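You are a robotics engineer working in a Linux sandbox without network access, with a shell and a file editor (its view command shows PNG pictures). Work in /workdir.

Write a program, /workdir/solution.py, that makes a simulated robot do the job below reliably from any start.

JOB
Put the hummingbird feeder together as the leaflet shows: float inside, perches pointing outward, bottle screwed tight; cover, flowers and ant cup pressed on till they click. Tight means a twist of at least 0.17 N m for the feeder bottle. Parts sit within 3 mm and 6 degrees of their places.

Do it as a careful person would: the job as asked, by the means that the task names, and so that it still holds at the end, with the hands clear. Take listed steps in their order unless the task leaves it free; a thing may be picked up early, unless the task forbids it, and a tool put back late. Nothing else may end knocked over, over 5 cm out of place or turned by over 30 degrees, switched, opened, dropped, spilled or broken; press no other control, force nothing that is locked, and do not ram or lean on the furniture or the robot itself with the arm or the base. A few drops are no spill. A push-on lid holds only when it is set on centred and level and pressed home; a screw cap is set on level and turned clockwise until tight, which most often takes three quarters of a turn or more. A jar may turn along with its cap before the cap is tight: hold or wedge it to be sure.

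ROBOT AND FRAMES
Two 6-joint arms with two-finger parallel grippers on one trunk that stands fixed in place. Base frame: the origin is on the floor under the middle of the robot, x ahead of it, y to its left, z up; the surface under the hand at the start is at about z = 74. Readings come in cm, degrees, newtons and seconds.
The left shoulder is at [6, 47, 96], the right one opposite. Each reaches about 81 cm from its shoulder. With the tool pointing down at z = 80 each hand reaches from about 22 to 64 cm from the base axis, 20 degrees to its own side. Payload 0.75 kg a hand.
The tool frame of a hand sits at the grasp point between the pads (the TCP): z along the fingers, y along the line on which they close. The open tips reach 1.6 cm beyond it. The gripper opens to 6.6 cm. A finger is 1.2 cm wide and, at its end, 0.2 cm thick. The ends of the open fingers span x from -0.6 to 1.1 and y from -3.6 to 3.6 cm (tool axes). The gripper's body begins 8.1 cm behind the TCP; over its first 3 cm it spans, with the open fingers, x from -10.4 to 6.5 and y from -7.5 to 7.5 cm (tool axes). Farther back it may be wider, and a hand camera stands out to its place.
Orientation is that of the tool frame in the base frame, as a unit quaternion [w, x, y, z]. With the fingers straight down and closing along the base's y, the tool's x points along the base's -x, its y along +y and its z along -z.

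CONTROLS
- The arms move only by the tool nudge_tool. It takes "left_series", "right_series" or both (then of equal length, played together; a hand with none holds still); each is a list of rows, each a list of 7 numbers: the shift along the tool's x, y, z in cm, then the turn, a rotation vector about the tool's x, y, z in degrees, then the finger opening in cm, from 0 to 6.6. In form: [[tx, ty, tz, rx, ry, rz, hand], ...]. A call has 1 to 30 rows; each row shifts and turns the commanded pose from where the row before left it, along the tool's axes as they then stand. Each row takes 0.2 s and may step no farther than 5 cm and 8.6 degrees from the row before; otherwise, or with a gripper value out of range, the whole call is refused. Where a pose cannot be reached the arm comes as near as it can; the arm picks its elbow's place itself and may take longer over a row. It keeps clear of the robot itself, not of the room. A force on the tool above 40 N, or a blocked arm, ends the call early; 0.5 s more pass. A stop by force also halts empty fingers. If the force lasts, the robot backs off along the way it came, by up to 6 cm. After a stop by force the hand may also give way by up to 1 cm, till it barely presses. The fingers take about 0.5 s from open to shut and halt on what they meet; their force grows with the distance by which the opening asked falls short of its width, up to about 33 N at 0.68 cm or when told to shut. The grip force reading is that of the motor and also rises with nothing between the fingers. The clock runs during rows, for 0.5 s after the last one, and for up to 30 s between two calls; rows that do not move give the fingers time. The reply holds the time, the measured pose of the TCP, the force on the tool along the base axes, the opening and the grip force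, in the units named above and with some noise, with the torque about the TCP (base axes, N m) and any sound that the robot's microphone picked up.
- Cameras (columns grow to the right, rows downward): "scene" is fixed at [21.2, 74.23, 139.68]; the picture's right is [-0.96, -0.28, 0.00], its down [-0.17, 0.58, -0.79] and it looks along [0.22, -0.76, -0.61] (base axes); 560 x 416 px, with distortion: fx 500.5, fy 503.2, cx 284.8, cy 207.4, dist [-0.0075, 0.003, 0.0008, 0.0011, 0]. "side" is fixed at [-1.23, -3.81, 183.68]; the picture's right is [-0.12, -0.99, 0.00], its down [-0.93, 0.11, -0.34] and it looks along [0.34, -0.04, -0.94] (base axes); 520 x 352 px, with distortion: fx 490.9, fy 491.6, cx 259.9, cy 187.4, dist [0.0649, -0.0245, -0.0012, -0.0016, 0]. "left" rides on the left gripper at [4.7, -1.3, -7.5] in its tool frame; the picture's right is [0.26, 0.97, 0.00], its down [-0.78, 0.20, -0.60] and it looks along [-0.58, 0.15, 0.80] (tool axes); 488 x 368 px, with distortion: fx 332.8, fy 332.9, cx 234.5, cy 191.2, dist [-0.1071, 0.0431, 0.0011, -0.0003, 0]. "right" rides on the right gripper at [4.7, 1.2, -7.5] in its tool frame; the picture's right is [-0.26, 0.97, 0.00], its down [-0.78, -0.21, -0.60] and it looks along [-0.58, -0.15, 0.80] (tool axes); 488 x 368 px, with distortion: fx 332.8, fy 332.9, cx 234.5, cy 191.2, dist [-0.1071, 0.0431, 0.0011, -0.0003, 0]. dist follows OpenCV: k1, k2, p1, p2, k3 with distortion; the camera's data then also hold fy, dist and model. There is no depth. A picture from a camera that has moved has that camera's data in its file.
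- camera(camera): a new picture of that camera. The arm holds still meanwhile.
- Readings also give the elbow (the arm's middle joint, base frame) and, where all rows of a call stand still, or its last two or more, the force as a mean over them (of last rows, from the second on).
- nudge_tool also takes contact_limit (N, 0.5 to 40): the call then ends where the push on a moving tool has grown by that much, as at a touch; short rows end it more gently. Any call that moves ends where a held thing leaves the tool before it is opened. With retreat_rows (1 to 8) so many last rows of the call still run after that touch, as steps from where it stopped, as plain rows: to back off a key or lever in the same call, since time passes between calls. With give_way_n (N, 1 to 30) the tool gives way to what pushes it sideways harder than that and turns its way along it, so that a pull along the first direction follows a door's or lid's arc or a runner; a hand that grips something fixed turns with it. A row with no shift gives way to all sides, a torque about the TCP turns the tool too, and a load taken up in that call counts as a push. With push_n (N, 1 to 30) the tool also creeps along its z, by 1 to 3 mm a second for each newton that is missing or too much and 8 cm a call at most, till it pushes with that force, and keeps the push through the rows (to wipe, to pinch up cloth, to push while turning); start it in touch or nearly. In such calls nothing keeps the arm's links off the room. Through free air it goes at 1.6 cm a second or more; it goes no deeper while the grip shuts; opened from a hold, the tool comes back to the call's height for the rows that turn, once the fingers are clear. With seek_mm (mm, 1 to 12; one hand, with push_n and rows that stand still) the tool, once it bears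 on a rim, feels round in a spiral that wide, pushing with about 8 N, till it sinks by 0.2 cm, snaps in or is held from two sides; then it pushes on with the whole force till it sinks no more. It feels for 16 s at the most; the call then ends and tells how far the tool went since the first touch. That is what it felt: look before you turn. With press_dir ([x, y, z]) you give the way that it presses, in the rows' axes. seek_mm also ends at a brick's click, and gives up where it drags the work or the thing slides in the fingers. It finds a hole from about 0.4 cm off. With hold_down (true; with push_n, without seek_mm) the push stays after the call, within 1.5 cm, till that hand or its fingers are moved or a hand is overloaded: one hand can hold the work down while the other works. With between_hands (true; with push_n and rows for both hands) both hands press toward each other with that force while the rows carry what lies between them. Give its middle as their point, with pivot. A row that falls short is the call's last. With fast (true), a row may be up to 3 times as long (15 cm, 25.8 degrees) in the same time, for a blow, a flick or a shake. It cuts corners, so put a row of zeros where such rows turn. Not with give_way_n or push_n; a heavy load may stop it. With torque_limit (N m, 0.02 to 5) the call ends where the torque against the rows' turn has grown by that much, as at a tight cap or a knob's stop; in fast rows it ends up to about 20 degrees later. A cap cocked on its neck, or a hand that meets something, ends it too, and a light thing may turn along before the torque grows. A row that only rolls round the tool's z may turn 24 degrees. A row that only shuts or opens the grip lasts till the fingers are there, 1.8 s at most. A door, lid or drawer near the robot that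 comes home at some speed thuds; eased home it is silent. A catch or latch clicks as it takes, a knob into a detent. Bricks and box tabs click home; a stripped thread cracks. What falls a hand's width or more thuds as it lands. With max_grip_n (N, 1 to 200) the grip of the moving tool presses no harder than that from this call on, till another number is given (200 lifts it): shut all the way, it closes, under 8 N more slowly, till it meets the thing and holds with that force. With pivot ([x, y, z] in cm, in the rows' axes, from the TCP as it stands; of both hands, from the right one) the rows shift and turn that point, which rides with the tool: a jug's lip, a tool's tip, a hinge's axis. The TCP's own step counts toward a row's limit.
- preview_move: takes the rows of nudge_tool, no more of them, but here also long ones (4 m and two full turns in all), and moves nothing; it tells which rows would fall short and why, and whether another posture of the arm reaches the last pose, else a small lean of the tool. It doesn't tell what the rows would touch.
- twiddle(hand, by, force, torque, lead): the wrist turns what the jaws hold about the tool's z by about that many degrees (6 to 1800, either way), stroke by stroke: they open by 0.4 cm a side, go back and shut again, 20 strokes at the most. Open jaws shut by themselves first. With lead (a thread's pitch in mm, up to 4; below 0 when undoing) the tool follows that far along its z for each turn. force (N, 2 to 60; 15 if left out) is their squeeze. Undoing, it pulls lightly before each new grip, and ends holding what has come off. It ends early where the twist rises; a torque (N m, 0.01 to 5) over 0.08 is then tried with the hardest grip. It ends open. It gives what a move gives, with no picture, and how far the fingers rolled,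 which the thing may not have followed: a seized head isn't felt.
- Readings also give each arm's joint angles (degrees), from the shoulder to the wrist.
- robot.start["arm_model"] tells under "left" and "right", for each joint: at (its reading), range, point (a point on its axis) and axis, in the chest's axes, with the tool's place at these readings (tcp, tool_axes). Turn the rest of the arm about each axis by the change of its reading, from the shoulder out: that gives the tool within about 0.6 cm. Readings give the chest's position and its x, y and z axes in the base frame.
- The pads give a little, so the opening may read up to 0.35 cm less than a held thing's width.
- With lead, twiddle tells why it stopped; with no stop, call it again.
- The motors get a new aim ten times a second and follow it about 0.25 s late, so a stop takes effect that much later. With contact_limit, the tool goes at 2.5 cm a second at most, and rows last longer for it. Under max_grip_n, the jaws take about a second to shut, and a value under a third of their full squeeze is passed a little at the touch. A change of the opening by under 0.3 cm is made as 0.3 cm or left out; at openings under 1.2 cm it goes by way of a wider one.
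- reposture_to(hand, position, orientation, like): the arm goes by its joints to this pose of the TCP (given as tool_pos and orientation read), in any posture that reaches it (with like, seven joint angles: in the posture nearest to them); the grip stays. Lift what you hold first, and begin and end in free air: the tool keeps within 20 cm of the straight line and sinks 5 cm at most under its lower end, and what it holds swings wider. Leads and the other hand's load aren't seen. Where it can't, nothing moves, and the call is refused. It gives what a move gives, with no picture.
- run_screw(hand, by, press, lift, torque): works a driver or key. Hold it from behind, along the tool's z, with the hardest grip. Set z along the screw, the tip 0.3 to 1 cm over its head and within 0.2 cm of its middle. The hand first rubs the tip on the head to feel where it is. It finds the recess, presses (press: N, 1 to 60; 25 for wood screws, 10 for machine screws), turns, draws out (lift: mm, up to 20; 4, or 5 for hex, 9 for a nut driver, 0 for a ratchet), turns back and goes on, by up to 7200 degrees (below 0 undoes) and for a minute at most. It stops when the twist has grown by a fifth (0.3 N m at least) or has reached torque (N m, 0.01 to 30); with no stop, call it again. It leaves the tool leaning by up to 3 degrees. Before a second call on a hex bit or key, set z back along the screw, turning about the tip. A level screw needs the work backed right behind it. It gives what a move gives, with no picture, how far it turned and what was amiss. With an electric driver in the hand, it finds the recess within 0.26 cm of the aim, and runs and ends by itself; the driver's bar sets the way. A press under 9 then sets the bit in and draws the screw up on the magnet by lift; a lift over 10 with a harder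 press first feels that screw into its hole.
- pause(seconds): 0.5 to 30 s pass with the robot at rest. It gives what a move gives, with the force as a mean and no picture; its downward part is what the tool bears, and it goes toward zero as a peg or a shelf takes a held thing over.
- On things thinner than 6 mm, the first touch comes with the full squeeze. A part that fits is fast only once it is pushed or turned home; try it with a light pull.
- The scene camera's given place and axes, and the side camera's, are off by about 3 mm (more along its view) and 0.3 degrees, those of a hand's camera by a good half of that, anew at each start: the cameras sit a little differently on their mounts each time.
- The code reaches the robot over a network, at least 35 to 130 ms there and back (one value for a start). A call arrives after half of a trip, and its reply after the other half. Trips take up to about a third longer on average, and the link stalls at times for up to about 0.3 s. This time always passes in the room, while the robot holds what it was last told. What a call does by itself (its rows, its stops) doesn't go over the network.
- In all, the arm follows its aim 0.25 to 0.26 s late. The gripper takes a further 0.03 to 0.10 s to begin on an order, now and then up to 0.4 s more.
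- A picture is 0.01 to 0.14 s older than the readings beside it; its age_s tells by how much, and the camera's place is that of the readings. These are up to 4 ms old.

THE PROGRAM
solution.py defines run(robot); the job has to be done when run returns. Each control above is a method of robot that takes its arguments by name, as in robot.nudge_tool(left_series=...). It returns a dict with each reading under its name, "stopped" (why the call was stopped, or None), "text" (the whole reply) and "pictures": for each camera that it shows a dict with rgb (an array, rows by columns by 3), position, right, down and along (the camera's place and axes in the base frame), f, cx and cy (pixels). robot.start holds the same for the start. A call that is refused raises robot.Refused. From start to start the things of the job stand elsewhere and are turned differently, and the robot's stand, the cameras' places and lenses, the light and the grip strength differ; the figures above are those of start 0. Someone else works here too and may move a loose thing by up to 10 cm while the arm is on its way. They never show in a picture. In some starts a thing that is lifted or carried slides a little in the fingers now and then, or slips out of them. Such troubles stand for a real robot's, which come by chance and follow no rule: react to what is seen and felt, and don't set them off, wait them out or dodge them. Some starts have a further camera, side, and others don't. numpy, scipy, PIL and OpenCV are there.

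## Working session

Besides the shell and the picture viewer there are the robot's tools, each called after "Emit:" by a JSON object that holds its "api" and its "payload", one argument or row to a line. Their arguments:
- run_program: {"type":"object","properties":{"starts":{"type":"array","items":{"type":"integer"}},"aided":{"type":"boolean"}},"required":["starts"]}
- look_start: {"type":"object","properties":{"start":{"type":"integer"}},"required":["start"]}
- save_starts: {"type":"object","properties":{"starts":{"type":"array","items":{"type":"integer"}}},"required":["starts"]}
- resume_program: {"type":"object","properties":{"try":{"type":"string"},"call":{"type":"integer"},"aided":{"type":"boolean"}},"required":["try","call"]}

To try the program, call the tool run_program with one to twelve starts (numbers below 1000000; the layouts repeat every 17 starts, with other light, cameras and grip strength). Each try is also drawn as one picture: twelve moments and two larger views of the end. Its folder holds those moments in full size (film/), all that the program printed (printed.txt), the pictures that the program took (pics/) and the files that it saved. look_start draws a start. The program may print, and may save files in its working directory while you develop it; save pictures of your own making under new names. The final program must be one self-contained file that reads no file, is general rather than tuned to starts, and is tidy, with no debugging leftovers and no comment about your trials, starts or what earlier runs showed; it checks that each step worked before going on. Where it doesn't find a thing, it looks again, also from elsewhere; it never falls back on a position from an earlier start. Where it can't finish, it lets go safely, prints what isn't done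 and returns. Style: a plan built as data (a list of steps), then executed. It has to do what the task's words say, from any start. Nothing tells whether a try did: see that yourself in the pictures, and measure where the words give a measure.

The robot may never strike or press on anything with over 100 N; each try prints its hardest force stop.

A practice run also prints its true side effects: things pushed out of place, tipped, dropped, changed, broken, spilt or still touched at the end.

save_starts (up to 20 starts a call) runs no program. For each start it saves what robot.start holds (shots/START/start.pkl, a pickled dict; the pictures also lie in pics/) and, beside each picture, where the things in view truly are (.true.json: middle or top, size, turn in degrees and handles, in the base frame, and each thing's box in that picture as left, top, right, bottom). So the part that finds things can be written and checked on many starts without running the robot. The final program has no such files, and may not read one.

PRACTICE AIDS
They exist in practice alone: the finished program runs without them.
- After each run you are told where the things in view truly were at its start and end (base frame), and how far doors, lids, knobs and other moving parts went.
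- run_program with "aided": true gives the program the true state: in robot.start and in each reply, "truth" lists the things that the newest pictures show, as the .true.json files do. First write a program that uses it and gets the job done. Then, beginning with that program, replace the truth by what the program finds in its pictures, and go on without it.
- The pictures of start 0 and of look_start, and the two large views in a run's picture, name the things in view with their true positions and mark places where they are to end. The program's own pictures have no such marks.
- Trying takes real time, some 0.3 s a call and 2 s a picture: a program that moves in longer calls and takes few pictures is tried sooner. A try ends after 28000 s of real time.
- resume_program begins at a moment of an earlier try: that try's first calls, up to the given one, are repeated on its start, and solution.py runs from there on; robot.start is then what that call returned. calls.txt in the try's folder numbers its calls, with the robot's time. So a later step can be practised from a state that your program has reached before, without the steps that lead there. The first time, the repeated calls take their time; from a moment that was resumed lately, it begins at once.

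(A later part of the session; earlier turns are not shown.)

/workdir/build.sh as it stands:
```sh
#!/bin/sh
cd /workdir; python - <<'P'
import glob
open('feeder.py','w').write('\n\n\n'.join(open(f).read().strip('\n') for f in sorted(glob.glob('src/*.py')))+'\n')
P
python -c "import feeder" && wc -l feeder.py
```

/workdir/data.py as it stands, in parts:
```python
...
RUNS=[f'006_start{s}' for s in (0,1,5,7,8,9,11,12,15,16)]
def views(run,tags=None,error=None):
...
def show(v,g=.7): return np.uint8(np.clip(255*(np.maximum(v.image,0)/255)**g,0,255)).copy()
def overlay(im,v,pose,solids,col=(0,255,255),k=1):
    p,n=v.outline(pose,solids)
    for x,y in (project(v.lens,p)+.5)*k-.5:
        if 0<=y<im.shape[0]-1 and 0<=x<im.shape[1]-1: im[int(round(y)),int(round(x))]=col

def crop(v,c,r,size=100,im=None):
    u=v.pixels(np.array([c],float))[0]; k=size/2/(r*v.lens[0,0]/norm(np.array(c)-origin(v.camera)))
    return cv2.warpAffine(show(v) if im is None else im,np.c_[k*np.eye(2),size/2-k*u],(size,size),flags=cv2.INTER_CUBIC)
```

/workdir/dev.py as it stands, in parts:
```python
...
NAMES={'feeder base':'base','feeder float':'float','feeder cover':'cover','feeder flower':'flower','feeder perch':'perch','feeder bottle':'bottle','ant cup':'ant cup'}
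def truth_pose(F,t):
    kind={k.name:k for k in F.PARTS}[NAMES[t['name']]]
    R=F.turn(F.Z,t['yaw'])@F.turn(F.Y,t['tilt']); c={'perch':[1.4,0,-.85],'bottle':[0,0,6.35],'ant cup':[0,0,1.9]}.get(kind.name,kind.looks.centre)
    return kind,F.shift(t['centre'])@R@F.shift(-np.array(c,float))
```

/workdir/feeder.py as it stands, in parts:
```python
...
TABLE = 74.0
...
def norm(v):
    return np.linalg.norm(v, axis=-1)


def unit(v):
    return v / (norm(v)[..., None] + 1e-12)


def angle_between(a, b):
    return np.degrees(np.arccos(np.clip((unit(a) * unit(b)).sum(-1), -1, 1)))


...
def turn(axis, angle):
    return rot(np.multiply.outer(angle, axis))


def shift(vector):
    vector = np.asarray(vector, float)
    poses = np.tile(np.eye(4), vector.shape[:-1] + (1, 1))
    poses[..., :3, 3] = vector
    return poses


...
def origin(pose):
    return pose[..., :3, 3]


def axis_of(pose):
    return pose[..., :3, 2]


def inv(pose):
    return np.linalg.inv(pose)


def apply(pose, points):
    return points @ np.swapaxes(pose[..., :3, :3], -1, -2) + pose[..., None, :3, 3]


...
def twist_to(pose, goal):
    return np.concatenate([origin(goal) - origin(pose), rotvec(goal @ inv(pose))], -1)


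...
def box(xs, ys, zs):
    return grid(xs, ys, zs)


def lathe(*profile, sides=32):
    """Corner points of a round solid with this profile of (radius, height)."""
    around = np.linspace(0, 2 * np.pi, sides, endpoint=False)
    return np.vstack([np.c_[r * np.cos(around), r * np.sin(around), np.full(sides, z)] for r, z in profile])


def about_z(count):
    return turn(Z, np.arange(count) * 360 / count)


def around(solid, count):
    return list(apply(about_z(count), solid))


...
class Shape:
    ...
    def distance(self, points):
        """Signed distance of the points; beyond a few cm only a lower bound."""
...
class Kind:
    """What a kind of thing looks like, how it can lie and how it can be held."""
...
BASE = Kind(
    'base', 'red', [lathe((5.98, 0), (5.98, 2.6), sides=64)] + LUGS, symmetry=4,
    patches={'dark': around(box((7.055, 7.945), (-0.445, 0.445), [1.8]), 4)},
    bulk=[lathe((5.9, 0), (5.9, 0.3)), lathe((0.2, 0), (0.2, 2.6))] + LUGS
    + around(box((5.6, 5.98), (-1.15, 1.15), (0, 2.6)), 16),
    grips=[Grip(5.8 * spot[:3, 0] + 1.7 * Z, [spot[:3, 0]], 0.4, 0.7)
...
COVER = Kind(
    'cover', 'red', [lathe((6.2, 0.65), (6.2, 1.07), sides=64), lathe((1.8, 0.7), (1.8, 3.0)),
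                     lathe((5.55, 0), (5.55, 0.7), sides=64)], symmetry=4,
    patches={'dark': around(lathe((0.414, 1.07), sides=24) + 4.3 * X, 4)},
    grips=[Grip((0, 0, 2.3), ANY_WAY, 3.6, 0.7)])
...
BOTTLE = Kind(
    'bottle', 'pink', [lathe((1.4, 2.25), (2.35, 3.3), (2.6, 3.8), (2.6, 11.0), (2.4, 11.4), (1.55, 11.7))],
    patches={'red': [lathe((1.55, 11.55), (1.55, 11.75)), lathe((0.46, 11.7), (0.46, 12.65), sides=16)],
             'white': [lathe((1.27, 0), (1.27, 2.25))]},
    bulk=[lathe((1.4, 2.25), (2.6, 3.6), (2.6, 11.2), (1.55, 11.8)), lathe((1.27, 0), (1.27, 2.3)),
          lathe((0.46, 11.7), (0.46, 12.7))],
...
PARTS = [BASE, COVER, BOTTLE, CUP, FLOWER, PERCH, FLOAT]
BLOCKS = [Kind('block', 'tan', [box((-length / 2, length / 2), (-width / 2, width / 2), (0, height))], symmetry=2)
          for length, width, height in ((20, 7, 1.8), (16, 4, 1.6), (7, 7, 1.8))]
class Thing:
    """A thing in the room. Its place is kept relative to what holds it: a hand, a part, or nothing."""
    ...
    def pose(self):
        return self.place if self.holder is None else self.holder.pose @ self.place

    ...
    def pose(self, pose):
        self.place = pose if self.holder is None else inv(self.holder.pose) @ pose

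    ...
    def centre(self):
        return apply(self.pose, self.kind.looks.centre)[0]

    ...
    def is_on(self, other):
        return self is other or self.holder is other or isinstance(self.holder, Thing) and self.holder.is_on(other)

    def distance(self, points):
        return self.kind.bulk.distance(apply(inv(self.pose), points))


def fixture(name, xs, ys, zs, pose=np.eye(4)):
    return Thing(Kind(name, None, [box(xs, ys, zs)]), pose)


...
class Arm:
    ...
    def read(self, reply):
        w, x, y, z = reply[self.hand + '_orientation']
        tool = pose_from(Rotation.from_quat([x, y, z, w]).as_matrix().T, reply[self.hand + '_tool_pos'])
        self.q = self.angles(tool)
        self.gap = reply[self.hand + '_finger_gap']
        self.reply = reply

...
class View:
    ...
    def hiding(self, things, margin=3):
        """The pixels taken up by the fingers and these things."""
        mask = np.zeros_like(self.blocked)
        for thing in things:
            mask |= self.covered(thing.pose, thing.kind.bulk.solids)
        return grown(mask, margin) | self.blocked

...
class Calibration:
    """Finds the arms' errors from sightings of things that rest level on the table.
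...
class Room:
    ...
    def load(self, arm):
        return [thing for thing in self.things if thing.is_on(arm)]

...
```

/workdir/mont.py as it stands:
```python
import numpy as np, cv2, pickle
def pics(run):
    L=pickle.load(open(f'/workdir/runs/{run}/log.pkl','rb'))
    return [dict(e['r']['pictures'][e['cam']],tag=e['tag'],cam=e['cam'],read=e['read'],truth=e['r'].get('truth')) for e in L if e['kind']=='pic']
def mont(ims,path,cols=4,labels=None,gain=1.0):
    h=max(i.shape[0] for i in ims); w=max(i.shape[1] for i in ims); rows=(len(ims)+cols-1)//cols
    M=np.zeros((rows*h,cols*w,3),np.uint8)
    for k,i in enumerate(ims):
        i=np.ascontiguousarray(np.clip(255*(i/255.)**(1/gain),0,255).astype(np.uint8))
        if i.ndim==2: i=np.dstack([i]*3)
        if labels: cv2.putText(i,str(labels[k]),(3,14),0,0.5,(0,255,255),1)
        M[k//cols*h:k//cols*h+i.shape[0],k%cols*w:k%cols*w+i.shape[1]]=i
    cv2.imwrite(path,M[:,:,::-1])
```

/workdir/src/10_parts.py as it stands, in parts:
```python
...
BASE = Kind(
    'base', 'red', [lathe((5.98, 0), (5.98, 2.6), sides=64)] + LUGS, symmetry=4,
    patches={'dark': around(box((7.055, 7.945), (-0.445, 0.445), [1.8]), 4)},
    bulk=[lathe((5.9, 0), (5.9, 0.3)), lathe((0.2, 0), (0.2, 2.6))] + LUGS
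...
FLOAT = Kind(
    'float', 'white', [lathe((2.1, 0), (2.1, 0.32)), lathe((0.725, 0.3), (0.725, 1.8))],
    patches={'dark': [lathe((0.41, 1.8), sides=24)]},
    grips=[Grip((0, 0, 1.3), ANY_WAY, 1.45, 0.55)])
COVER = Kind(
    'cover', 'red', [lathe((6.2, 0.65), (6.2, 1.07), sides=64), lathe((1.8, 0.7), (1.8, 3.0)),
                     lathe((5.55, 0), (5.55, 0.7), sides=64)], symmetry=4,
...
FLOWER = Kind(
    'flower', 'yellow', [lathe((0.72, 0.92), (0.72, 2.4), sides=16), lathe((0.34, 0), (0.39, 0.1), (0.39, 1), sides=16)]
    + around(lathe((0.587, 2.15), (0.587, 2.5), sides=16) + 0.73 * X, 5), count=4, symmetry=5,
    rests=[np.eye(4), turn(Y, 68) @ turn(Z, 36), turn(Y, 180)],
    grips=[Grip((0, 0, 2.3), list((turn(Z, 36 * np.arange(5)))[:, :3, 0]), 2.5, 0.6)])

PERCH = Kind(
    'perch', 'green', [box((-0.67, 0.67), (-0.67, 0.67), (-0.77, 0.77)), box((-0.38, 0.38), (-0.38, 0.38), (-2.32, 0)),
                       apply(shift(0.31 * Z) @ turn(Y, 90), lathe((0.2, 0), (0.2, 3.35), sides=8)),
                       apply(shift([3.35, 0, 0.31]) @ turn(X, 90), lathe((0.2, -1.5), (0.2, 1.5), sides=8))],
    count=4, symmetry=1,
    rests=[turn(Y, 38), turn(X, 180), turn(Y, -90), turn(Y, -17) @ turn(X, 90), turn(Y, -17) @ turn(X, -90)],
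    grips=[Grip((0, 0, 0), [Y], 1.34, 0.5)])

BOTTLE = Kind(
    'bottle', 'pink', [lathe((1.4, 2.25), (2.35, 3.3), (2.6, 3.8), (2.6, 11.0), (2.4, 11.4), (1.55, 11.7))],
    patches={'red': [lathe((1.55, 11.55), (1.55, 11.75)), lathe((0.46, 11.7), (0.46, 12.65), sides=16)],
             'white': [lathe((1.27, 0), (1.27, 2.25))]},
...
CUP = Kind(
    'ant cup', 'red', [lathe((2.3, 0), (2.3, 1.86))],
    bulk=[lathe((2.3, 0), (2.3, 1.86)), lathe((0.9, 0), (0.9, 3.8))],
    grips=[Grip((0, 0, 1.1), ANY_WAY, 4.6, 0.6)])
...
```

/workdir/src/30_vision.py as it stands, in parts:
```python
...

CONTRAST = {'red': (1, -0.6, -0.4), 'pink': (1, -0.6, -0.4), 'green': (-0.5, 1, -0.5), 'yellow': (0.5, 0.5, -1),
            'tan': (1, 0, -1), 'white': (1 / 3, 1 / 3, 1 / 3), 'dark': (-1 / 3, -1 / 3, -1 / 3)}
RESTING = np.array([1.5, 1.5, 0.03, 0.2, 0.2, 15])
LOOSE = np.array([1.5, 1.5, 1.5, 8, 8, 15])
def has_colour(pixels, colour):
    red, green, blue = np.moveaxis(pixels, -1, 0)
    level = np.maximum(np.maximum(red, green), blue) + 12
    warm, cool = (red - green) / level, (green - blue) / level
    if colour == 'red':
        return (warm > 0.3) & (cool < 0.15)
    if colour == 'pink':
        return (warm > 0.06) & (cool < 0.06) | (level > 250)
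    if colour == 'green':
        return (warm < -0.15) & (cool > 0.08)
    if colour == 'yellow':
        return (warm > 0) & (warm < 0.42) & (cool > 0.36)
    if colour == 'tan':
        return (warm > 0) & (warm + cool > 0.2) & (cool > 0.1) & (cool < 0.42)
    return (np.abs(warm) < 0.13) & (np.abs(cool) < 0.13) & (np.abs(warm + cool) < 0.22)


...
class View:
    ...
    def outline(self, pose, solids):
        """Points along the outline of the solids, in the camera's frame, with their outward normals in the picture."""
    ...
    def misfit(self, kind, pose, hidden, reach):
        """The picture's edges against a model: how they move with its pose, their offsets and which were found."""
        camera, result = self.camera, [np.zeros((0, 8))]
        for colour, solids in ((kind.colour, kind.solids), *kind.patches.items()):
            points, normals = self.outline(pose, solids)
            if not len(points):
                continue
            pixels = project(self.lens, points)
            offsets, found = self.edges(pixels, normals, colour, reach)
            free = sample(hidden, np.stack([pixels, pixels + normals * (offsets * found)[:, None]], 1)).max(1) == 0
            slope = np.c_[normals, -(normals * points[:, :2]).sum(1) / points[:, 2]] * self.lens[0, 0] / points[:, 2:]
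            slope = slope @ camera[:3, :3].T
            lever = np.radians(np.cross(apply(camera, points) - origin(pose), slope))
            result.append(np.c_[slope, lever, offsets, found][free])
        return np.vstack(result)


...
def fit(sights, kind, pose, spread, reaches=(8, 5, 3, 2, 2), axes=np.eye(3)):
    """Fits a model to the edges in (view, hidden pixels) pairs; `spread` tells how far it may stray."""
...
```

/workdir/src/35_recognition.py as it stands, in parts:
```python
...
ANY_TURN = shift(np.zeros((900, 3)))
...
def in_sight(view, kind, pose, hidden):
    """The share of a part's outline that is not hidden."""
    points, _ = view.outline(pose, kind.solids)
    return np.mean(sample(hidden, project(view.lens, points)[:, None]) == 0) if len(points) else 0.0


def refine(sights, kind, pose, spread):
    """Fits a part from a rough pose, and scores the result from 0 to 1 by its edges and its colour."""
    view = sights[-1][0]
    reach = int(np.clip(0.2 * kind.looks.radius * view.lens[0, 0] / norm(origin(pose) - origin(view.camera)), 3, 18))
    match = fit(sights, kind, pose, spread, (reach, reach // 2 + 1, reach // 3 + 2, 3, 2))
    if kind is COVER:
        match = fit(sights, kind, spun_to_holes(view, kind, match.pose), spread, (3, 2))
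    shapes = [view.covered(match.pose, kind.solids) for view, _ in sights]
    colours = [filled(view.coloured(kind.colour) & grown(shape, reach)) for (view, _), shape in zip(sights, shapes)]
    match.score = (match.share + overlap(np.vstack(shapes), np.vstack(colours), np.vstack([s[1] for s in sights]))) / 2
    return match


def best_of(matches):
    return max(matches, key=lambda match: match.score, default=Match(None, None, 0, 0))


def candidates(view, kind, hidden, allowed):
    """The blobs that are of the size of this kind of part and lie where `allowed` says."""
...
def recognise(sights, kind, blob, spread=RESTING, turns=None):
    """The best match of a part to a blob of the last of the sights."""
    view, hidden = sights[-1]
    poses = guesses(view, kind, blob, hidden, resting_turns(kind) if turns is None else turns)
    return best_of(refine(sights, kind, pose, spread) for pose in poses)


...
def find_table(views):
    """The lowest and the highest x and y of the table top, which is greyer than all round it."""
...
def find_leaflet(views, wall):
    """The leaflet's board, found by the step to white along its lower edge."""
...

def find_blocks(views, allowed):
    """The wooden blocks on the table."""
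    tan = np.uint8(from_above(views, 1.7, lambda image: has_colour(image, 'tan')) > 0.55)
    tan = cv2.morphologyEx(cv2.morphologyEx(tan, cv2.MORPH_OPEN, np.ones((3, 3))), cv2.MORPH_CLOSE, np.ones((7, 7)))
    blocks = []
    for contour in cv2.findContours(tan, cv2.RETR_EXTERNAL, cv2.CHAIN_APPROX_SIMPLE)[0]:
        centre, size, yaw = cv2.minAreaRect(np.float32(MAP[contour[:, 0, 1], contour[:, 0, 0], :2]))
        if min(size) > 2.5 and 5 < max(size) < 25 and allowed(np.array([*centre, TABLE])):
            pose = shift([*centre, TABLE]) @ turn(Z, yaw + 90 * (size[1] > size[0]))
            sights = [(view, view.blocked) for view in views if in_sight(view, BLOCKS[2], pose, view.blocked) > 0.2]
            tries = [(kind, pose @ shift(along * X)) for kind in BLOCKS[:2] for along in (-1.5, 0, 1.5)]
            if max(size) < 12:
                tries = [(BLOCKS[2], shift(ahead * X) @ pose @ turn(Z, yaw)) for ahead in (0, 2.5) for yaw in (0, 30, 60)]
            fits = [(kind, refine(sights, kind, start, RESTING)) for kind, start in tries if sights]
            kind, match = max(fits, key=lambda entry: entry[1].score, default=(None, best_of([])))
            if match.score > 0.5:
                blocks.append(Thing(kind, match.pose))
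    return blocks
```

```bash
cd /workdir; python - <<'E'
s=open('src/35_recognition.py').read()
s=s.replace('''def find_blocks(views, allowed):
    """The wooden blocks on the table."""''','''def find_blocks(views, parts, allowed):
    """The wooden blocks on the table, on which parts may lie."""''')
s=s.replace("sights = [(view, view.blocked) for view in views if in_sight(view, BLOCKS[2], pose, view.blocked) > 0.2]","sights = [(view, view.hiding(parts)) for view in views if in_sight(view, BLOCKS[2], pose, view.blocked) > 0.2]")
s=s.replace("if match.score > 0.5:","if match.score > 0.45:")
open('src/35_recognition.py','w').write(s)
E
cat > src/60_scene.py <<'E'
# ---------------------------------------------------------------- knowing where things are

class Scene(Room):
    """The room together with the ways of finding things in it and of keeping track of them."""

    def __init__(self, robot):
        super().__init__(robot)
        self.calibration = Calibration(self.arms)
        self.table = np.array([[18, -80], [90, 80]])
        self.leaflet = fixture('leaflet', (0, 30), (-100, 100), (0, 31), shift([48, 0, TABLE]) @ turn(Y, 29.7))

    def all_of(self, kind):
        return [thing for thing in self.things if thing.kind is kind]

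    def on_table_top(self, spot):
        behind = apply(inv(self.leaflet.pose), spot)[0]
        return (spot[:2] > self.table[0]).all() and (spot[:2] < self.table[1]).all() and (behind[0] < 0 or abs(behind[1]) > 21)

    def sight(self, view, thing):
        """A view with the pixels that tell nothing about this thing: what is before it or of its colour."""
        eye = origin(view.camera)

        def hides(other):
            if other is thing or other.kind in BLOCKS:
                return False
            if other.kind.colour == thing.kind.colour or (other.kind.colour, thing.kind.colour) == ('red', 'pink'):
                return True
            if thing.is_on(other) or thing.is_on(view.arm):
                return False
            return other.is_on(thing) or norm(other.centre - eye) < norm(thing.centre - eye)

        return view, view.hiding(filter(hides, self.things))

    def spotted(self, kind, views, known):
        """Matches of a kind to whatever the known things leave unexplained in the views, the surest first."""
        matches = []
        for view in views:
            hidden = view.hiding([thing for thing in known if thing.kind not in BLOCKS] + [self.leaflet], 5)
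            for blob in candidates(view, kind, hidden, self.on_table_top):
                match = recognise([(view, hidden)], kind, blob)
                if match.score > 0.5:
                    match.score *= min(1, 0.55 + 0.5 * in_sight(view, kind, match.pose, hidden))
                    matches.append(match)
        return sorted(matches, key=lambda match: -match.score)

    def discover(self, kind, views):
        """Adds the parts of a kind that are still missing and that the views show."""
        for match in self.spotted(kind, views, self.things):
            thing = Thing(kind, match.pose)
            others = [other for other in self.things if other.kind not in BLOCKS]
            apart = all(norm(thing.centre - other.centre) > 0.7 * (kind.looks.radius + other.kind.looks.radius)
                        or other.kind is BOTTLE and other.distance(thing.centre[None]) > 1.5 for other in others)
            if match.score > 0.45 and apart and len(self.all_of(kind)) < kind.count:
                self.things.append(thing)
                thing.score = match.score
E
./build.sh; cat > o6.py <<'E'
from data import *
def err(th,D):
    best=None
    for t in D['truth']:
        if NAMES.get(t['name'])==th.kind.name:
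            T=truth_pose(F,t)[1]; d=th.centre-apply(T,th.kind.looks.centre)[0]
            if best is None or norm(d)<norm(best[0]):
                s=th.kind.symmetry; a=norm(twist_to(th.pose@about_z(s),T)[:,3:]).min() if s else angle_between(axis_of(T),axis_of(th.pose)); best=(d,a)
    return best
def scene(run,V,D,A):
    class R: start=D['start']
    S=Scene(R); S.arms=list(A.values()); W=[v for v in V if v.tag=='sweep']
    S.table=np.array(find_table(W)); S.leaflet=find_leaflet(W,S.table[1,0])
    for k in PARTS: S.discover(k,W)
    S.things+=find_blocks(W,S.things,S.on_table_top); return S
if __name__=='__main__':
  for run in RUNS:
    V,D,A=views(run,['sweep']); t0=time.time(); S=scene(run,V,D,A)
    print(run[9:],'%.1fs'%(time.time()-t0),len(S.things),' '.join('%s %.2f %.1f %.0f|'%(th.kind.name[:3],th.score,norm(err(th,D)[0]),err(th,D)[1]) for th in S.things if th.kind not in BLOCKS))
E
python o6.py
```

```text
1019 feeder.py
0 5.9s 16 bas 0.94 0.5 2| cov 0.98 0.6 1| bot 0.53 1.1 0| ant 0.94 0.9 0| flo 0.97 0.3 2| flo 0.94 0.5 1| flo 0.93 0.5 2| flo 0.84 0.7 2| per 0.88 0.6 0| per 0.86 1.1 1| per 0.83 0.4 1| per 0.83 0.2 0| flo 0.75 0.5 0|
1 4.8s 16 bas 0.94 0.2 0| cov 0.98 0.2 0| bot 0.86 0.7 180| ant 0.80 0.7 0| flo 0.96 0.3 0| flo 0.95 0.3 3| flo 0.92 0.5 1| flo 0.87 0.3 2| per 0.88 0.7 0| per 0.87 0.4 0| per 0.83 0.6 2| per 0.77 0.5 0| flo 0.90 0.2 0|
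5 6.1s 16 bas 0.96 0.1 0| cov 0.99 0.2 0| bot 0.63 0.2 0| ant 0.97 0.2 0| flo 0.95 0.1 0| flo 0.92 0.1 1| flo 0.91 0.2 3| flo 0.81 1.2 180| per 0.88 0.2 1| per 0.86 0.1 0| per 0.84 0.3 1| per 0.82 0.2 0| flo 0.76 0.1 0|
7 6.0s 16 bas 0.95 0.4 0| cov 0.98 0.5 0| bot 0.86 1.2 180| ant 0.97 0.2 0| flo 0.94 0.5 1| flo 0.94 0.3 180| flo 0.89 0.6 4| flo 0.81 2.2 69| per 0.90 0.3 0| per 0.81 0.2 1| per 0.77 0.2 2| per 0.68 0.3 0| flo 0.80 0.5 0|
8 5.6s 16 bas 0.95 0.3 1| cov 0.99 0.6 1| bot 0.76 1.2 180| ant 0.95 0.2 0| flo 0.96 0.7 1| flo 0.94 0.4 180| flo 0.92 0.7 2| flo 0.89 0.8 0| per 0.89 0.2 0| per 0.88 0.5 1| per 0.81 0.2 0| per 0.77 0.3 178| flo 0.80 0.5 0|
9 5.6s 16 bas 0.97 0.5 0| cov 0.98 0.7 1| bot 0.81 0.4 0| ant 0.88 0.5 0| flo 0.97 0.6 1| flo 0.97 0.3 0| flo 0.93 0.4 180| flo 0.92 0.9 5| per 0.83 0.4 1| per 0.70 0.7 180| per 0.68 0.5 2| per 0.57 1.1 180| flo 0.91 0.8 0|
11 5.8s 16 bas 0.95 0.6 1| cov 0.98 0.8 0| bot 0.80 0.7 0| ant 0.85 0.6 0| flo 0.96 0.5 0| flo 0.94 0.4 180| flo 0.89 0.6 1| flo 0.84 0.5 4| per 0.78 0.8 28| per 0.73 0.9 3| per 0.70 0.6 2| per 0.67 0.8 2| flo 0.89 0.7 0|
12 7.6s 16 bas 0.96 0.4 1| cov 0.99 0.3 0| bot 0.80 1.2 179| ant 0.88 0.4 0| flo 0.98 0.2 1| flo 0.93 0.3 1| flo 0.93 0.3 2| flo 0.86 0.5 3| per 0.90 0.3 1| per 0.90 0.7 2| per 0.86 0.5 2| per 0.63 1.9 118| flo 0.69 0.4 0|
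15 6.1s 16 bas 0.95 0.2 1| cov 0.99 0.2 0| bot 0.82 1.2 179| ant 0.91 0.2 0| flo 0.94 0.2 0| flo 0.94 0.2 3| flo 0.92 0.1 1| flo 0.92 0.2 2| per 0.89 0.1 1| per 0.86 0.1 1| per 0.75 0.4 1| per 0.61 0.3 0| flo 0.80 0.3 0|
16 5.3s 16 bas 0.89 0.3 1| cov 0.98 0.5 1| bot 0.83 0.8 179| ant 0.96 0.6 0| flo 0.96 0.2 180| flo 0.95 0.4 0| flo 0.95 0.5 1| flo 0.92 0.5 0| per 0.77 0.6 0| per 0.75 0.7 2| per 0.65 0.4 130| per 0.56 0.3 0| flo 0.96 0.3 0|
```

```bash
cd /workdir; python - <<'E'
s=open('src/10_parts.py').read()
s=s.replace("""count=4, symmetry=5,
""","""count=4, symmetry=5,
    patches={'dark': [lathe((0.19, 2.5), sides=16)]},
""")
open('src/10_parts.py','w').write(s)
s=open('src/30_vision.py').read()
s=s.replace("""            points, normals = self.outline(pose, solids)
            if not len(points):
                continue""","""            points, normals = self.outline(pose, solids)
            if not len(points) or colour == 'dark' and axis_of(pose) @ unit(origin(camera) - origin(pose)) < 0.3:
                continue""")
open('src/30_vision.py','w').write(s)
s=open('src/35_recognition.py').read()
s=s.replace("""np.vstack([s[1] for s in sights]))) / 2
""","""np.vstack([s[1] for s in sights]))) / 2
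    match.score -= 0.03 * (match.pose[2, 2] < 0.5 and kind is not BOTTLE)
""")
open('src/35_recognition.py','w').write(s)
E
./build.sh; cat > o7.py <<'E'
from o6 import *
ims=[];lab=[]
kinds=[k for k in PARTS if k.name in sys.argv[1].split(',')]
for run in RUNS:
    V,D,A=views(run); S=scene(run,V,D,A); out=[]
    for th in [t for t in S.things if t.kind in kinds]:
        k=th.kind; W=[v for v in V if v.tag==k.name and norm(origin(v.camera)-th.centre)<(24 if k in (PERCH,FLOAT,FLOWER,CUP) else 32) and in_sight(v,k,th.pose,v.blocked)>.6]
        W.sort(key=lambda v:-norm(origin(v.camera)-th.centre)); W=W[-2:]
        if not W: continue
        s=[S.sight(v,th) for v in W]; t0=time.time(); m0=refine(s,k,th.pose,RESTING); o=[m0]
        B=candidates(s[-1][0],k,s[-1][1],lambda p:norm(p-th.centre)<5)
        m1=best_of(recognise(s,k,b) for b in B); m=best_of([m0,m1]); m2=refine(s,k,m.pose,LOOSE)
        if m.score<.8 and len(k.rests)>1: m2=best_of([m2]+[recognise(s,k,b,LOOSE,ANY_TURN) for b in B])
        d=twist_to(m.pose,m2.pose)
        if m2.score>m.score+.04: m=m2
        th.pose=m.pose; e=err(th,D)
        out.append('%d:%.2f %.2f %.2f(%.2f) dz%.2f a%.0f e%.1f %.0f|'%(len(W),m0.score,m1.score,m2.score,m2.share,d[2],norm(d[3:]),norm(e[0]),e[1]))
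        v=W[-1]; im=cv2.resize(show(v),None,fx=1,fy=1)
        for S_ in [k.solids]+list(k.patches.values()): overlay(im,v,m.pose,S_)
        ims.append(crop(v,th.centre,k.looks.radius*1.3,int(sys.argv[2]),im)); lab.append('%s %.2f'%(run[9:],m.score))
    print(run[9:],*out)
mont(ims,'view/a.png',1200//int(sys.argv[2]),lab)
E
python o7.py perch 120
```

```text
1021 feeder.py
0 2:0.83 0.84 0.86(0.84) dz-0.00 a1 e0.6 1| 2:0.85 0.85 0.83(0.80) dz-0.04 a1 e1.2 1| 2:0.84 0.82 0.82(0.77) dz0.00 a1 e0.3 1| 2:0.84 0.84 0.85(0.80) dz-0.03 a1 e0.1 1|
1 2:0.83 0.84 0.86(0.76) dz-0.10 a1 e0.5 0| 2:0.77 0.77 0.76(0.65) dz0.03 a1 e0.4 0| 2:0.83 0.81 0.82(0.74) dz-0.02 a1 e0.6 1| 2:0.75 0.76 0.77(0.73) dz-0.06 a1 e0.3 0|
5 2:0.83 0.84 0.85(0.79) dz-0.00 a1 e0.1 0| 2:0.85 0.86 0.88(0.87) dz-0.13 a1 e0.1 1| 2:0.84 0.84 0.86(0.79) dz-0.08 a1 e0.1 0| 2:0.86 0.84 0.86(0.78) dz-0.00 a1 e0.2 1|
7 2:0.90 0.91 0.90(0.87) dz0.01 a1 e0.4 0| 2:0.79 0.79 0.85(0.79) dz-0.12 a2 e0.3 2| 2:0.86 0.85 0.85(0.80) dz-0.04 a1 e0.2 0| 2:0.75 0.74 0.79(0.72) dz-0.05 a2 e0.3 2|
8 2:0.82 0.81 0.81(0.73) dz-0.01 a0 e0.2 1| 2:0.51 0.51 0.52(0.50) dz-0.13 a1 e0.6 0| 2:0.87 0.87 0.90(0.90) dz-0.08 a1 e0.2 0| 2:0.75 0.78 0.77(0.75) dz0.02 a1 e0.3 180|
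9 2:0.85 0.84 0.84(0.77) dz-0.02 a0 e0.4 0| 2:0.74 0.73 0.78(0.68) dz-0.15 a1 e0.5 1| 2:0.43 0.59 0.86(0.85) dz0.06 a31 e0.4 4| 2:0.38 0.70 0.72(0.62) dz-0.05 a1 e0.4 0|
11 2:0.36 0.33 0.74(0.63) dz0.21 a28 e0.7 1| 2:0.73 0.74 0.74(0.61) dz-0.03 a1 e0.7 0| 2:0.60 0.61 0.65(0.52) dz-0.17 a4 e0.5 1| 2:0.71 0.71 0.74(0.59) dz-0.04 a0 e0.6 0|
12 2:0.87 0.87 0.87(0.80) dz0.02 a0 e0.3 1| 2:0.74 0.74 0.81(0.74) dz-0.24 a2 e0.5 2| 2:0.83 0.84 0.83(0.76) dz-0.02 a0 e0.4 1| 2:0.17 0.64 0.68(0.54) dz-0.25 a0 e0.5 1|
15 1:0.89 0.91 0.87(0.81) dz-0.22 a1 e0.2 1| 2:0.87 0.87 0.87(0.80) dz0.00 a0 e0.0 1| 2:0.79 0.80 0.84(0.83) dz0.05 a3 e0.4 3| 2:0.82 0.80 0.82(0.72) dz-0.00 a0 e0.4 0|
16 2:0.64 0.65 0.66(0.47) dz-0.03 a1 e0.6 2| 2:0.87 0.88 0.88(0.86) dz-0.08 a0 e0.7 0| 2:0.61 0.61 0.67(0.57) dz0.03 a3 e0.3 127| 2:0.53 0.53 0.53(0.45) dz-0.00 a1 e0.3 1|
```

View /workdir/view/a.png

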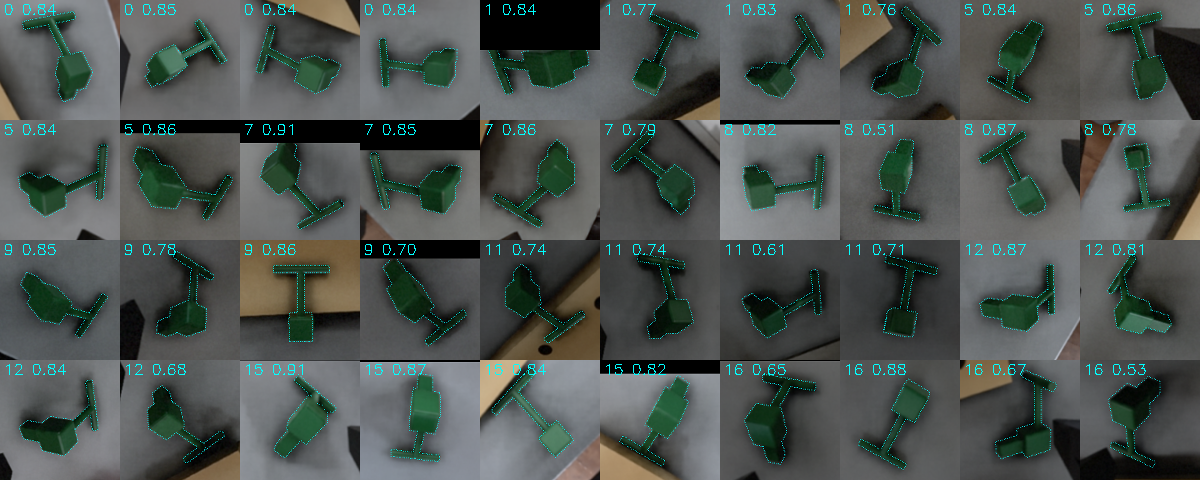

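```bash
cd /workdir; python - <<'E'
s=open('src/30_vision.py').read()
s=s.replace("'green': (-0.5, 1, -0.5)","'green': (-0.8, 0.7, -0.2)")
s=s.replace("return (warm < -0.15) & (cool > 0.08)","return (cool - warm > 0.2) & (warm < -0.08) & (cool > 0.03)")
open('src/30_vision.py','w').write(s)
E
./build.sh; cat > o8.py <<'E'
from o6 import *
def mk(name,g):
    if name=='perch':
        return Kind('perch','green',[box((-g['hx'],g['hx']),(-g['hy'],g['hy']),(-g['hz'],g['hz'])),box((-g['p'],g['p']),(-g['p'],g['p']),(-g['pl'],0)),apply(shift(g['zr']*Z)@turn(Y,90),lathe((g['r'],0),(g['r'],g['L']),sides=8)),apply(shift([g['L'],0,g['zr']])@turn(X,90),lathe((g['r'],-g['T']),(g['r'],g['T']),sides=8))])
    if name=='base':
        return Kind('base','red',[lathe((g['r0'],g['z0']),(g['r'],g['h']),sides=64)]+around(box((5.7,g['L']),(-g['w'],g['w']),(g['l0'],g['l1'])),4),patches={'dark':around(box((g['s']-g['sh'],g['s']+g['sh']),(-g['sh'],g['sh']),[g['l2']]),4)})
    if name=='cover':
        return Kind('cover','red',[lathe((g['r'],g['z0']),(g['r'],g['z1']),sides=64),lathe((1.8,.7),(1.8,3)),lathe((g['rs'],0),(g['rs'],.7),sides=64)],patches={'dark':around(lathe((g['hr'],g['z2']),sides=24)+g['hR']*X,4)+[lathe((g['ri'],g['zn']))]})
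    if name=='flower':
        return Kind('flower','yellow',[lathe((g['rb'],g['z1']),(g['rb'],2.4),sides=16),lathe((.34,0),(.39,.1),(.39,1),sides=16)]+around(lathe((g['pr'],g['z2']),(g['pr'],g['z3']),sides=16)+g['pR']*X,5),patches={'dark':[lathe((g['d'],g['zd']),sides=16)]})
    if name=='float':
        return Kind('float','white',[lathe((g['r'],g['z0']),(g['r'],g['z1'])),lathe((g['rt'],.3),(g['rt'],1.8))],patches={'dark':[lathe((g['d'],g['zd']),sides=24)]})
    if name=='ant cup':
        return Kind('ant cup','red',[lathe((g['r0'],g['z0']),(g['r'],g['h']))])
    if name=='bottle':
        return Kind('bottle','pink',[lathe((g['r0'],g['z0']),(g['r1'],g['z1']),(g['r'],g['z2']),(g['r'],g['z3']),(g['r4'],g['z4']),(1.55,g['z5']))],patches={'red':[lathe((g['rd'],g['zd']),(g['rd'],g['zd']+.2)),lathe((g['rp'],11.7),(g['rp'],g['zp']),sides=16)],'white':[lathe((g['rn'],g['zn']),(g['rn'],2.25))]})
G={'perch':dict(hx=.67,hy=.67,hz=.77,p=.38,pl=2.32,zr=.31,r=.2,L=3.35,T=1.5),'base':dict(r0=5.98,z0=0,r=5.98,h=2.6,L=8.4,w=.89,l0=0,l1=1.8,s=7.5,sh=.445,l2=1.8),
'cover':dict(r=6.2,z0=.65,z1=1.07,rs=5.55,hr=.414,hR=4.3,z2=1.07,ri=1.405,zn=3),'flower':dict(rb=.72,z1=.92,pr=.587,pR=.73,z2=2.15,z3=2.5,d=.19,zd=2.5),'float':dict(r=2.1,z0=0,z1=.32,rt=.725,d=.41,zd=1.8),
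'ant cup':dict(r0=2.3,z0=0,r=2.3,h=1.86),'bottle':dict(r0=1.4,z0=2.25,r1=2.35,z1=3.3,r=2.6,z2=3.8,z3=11,r4=2.4,z4=11.4,z5=11.7,rd=1.55,zd=11.55,rp=.46,zp=12.65,rn=1.27,zn=0)}
if not os.path.exists('sets.pkl'):
    sets={}
    for run in RUNS:
        V,D,A=views(run); S=scene(run,V,D,A)
        for th in [t for t in S.things if t.kind in PARTS]:
            k=th.kind; W=[v for v in V if v.tag in(k.name,'cal') and norm(origin(v.camera)-th.centre)<(36 if k in (BASE,COVER,BOTTLE) else 24) and in_sight(v,k,th.pose,v.blocked)>.6]
            W=[v for v in W if v.arm is W[-1].arm][-7:]
            if not W: continue
            s=[S.sight(v,th) for v in W]; m=best_of([refine(s,k,th.pose,RESTING)]+[recognise(s,k,b) for b in candidates(s[-1][0],k,s[-1][1],lambda p:norm(p-th.centre)<5)])
            if m.score>.6: sets.setdefault(k.name,[]).append((run,[v.n for v in W],m.pose,[np.packbits(h) for v,h in s]))
    pickle.dump(sets,open('sets.pkl','wb'))
sets=pickle.load(open('sets.pkl','rb'))
for name in sys.argv[1].split(','):
    E=[]
    for run in RUNS:
        V={v.n:v for v in views(run)[0]}
        E+=[[[(V[n],np.unpackbits(h).reshape(368,488)) for n,h in zip(ns,hs)],p] for r,ns,p,hs in sets[name] if r==run]
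    E=E[:24]
    def obj(g,keep=False):
        k=mk(name,g); tot=[]
        for e in E:
            m=fit(e[0],k,e[1],RESTING*[1,1,1,.5,.5,1],(2,2)); r=np.vstack([v.misfit(k,m.pose,h,3) for v,h in e[0]]); tot.append(r[:,6:])
            if keep: e[1]=m.pose
        r=np.vstack(tot); return (r[:,1]*np.exp(-(r[:,0]/.9)**2)).mean()
    g=dict(G[name]); f=obj(g,True); print(name,len(E),'start %.3f'%f)
    for d in (.06,.04,.03):
        for key in g:
            a,b=obj({**g,key:g[key]-d}),obj({**g,key:g[key]+d}); c=a-2*f+b
            st=np.clip(.5*(a-b)/c,-2,2)*d if c<-1e-5 else (0 if abs(a-b)<5e-4 else d*np.sign(b-a))
            f2=obj({**g,key:g[key]+st})
            if f2>f+1e-4: g[key]+=st; f=f2
    print('%.3f'%f,{k:round(float(v),3) for k,v in g.items()},flush=True)
E
time python o8.py perch; (python o8.py base,flower,float > a.txt & python o8.py "cover,ant cup,bottle" > b.txt; wait); cat a.txt b.txt
```

```text
1021 feeder.py
perch 24 start 0.576
0.644 {'hx': 0.647, 'hy': 0.652, 'hz': 0.767, 'p': 0.356, 'pl': 2.278, 'zr': 0.316, 'r': 0.208, 'L': 3.331, 'T': 1.5}
base 10 start 0.717
0.734 {'r0': 5.953, 'z0': 0.027, 'r': 5.99, 'h': 2.6, 'L': 8.4, 'w': 0.89, 'l0': 0.044, 'l1': 1.818, 's': 7.519, 'sh': 0.43, 'l2': 1.8}
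flower 24 start 0.590
0.726 {'rb': 0.49, 'z1': 0.923, 'pr': 0.578, 'pR': 0.724, 'z2': 2.108, 'z3': 2.452, 'd': 0.185, 'zd': 2.547}
float 9 start 0.636
0.727 {'r': 2.095, 'z0': 0.197, 'z1': 0.336, 'rt': 0.765, 'd': 0.395, 'zd': 1.714}
cover 10 start 0.741
0.753 {'r': 6.213, 'z0': 0.799, 'z1': 1.065, 'rs': 5.52, 'hr': 0.414, 'hR': 4.3, 'z2': 1.07, 'ri': 1.409, 'zn': 3.0}
ant cup 9 start 0.685
0.692 {'r0': 2.296, 'z0': 0.0, 'r': 2.3, 'h': 1.86}
bottle 10 start 0.406
0.491 {'r0': 1.26, 'z0': 2.25, 'r1': 2.23, 'z1': 3.3, 'r': 2.58, 'z2': 3.8, 'z3': 10.88, 'r4': 2.34, 'z4': 11.281, 'z5': 11.732, 'rd': 1.567, 'zd': 11.521, 'rp': 0.505, 'zp': 12.68, 'rn': 1.248, 'zn': 0.026}
real	1m50.779s
user	1m47.088s
sys	0m0.445s
```

```bash
cd /workdir; python - <<'E'
s=open('src/10_parts.py').read()
s=s.replace("box((-0.67, 0.67), (-0.67, 0.67), (-0.77, 0.77)), box((-0.38, 0.38), (-0.38, 0.38), (-2.32, 0))","box((-0.65, 0.65), (-0.65, 0.65), (-0.77, 0.77)), box((-0.36, 0.36), (-0.36, 0.36), (-2.29, 0))")
s=s.replace("(0.2, 3.35)","(0.2, 3.33)").replace("shift([3.35, 0, 0.31])","shift([3.33, 0, 0.31])").replace("[Y], 1.34, 0.5","[Y], 1.3, 0.5")
s=s.replace("lathe((0.587, 2.15), (0.587, 2.5), sides=16) + 0.73 * X","lathe((0.58, 2.12), (0.58, 2.47), sides=16) + 0.725 * X")
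s=s.replace("[lathe((2.1, 0), (2.1, 0.32)), lathe((0.725, 0.3), (0.725, 1.8))],\n    patches={'dark': [lathe((0.41, 1.8), sides=24)]},","[lathe((1.9, 0), (2.1, 0.2), (2.1, 0.33)), lathe((0.74, 0.3), (0.74, 1.8))],\n    patches={'dark': [lathe((0.4, 1.76), sides=24)]},")
s=s.replace("lathe((1.4, 2.25), (2.35, 3.3), (2.6, 3.8), (2.6, 11.0), (2.4, 11.4), (1.55, 11.7))","lathe((1.27, 2.25), (2.25, 3.3), (2.58, 3.8), (2.58, 10.9), (2.35, 11.3), (1.55, 11.7))")
s=s.replace("lathe((1.55, 11.55), (1.55, 11.75)), lathe((0.46, 11.7), (0.46, 12.65), sides=16)","lathe((1.56, 11.5), (1.56, 11.72)), lathe((0.49, 11.7), (0.49, 12.68), sides=16)")
s=s.replace("[lathe((5.98, 0), (5.98, 2.6), sides=64)]","[lathe((5.96, 0), (5.99, 2.6), sides=64)]").replace("box((7.055, 7.945), (-0.445, 0.445), [1.8])","box((7.07, 7.94), (-0.435, 0.435), [1.8])")
s=s.replace("lathe((6.2, 0.65), (6.2, 1.07), sides=64)","lathe((6.2, 0.75), (6.2, 1.07), sides=64)")
open('src/10_parts.py','w').write(s)
E
./build.sh; python o7.py bottle 240 | cut -c1-100
```

```text
1021 feeder.py
0 2:0.76 0.77 0.77(0.63) dz-0.00 a22 e0.8 0|
1 2:0.77 0.00 0.79(0.65) dz-0.09 a1 e0.7 179|
5 2:0.75 0.74 0.75(0.61) dz0.03 a21 e0.1 0|
7 2:0.66 0.00 0.65(0.63) dz-0.05 a2 e1.5 180|
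8 2:0.83 0.64 0.84(0.76) dz-0.04 a0 e1.3 180|
9 2:0.77 0.77 0.77(0.58) dz-0.11 a1 e0.4 0|
11 2:0.76 0.75 0.75(0.54) dz-0.02 a2 e0.6 0|
12 2:0.88 0.88 0.88(0.81) dz-0.02 a5 e1.1 179|
15 2:0.86 0.00 0.88(0.79) dz-0.07 a1 e1.2 179|
16 2:0.83 0.00 0.86(0.78) dz-0.14 a5 e0.8 179|
```

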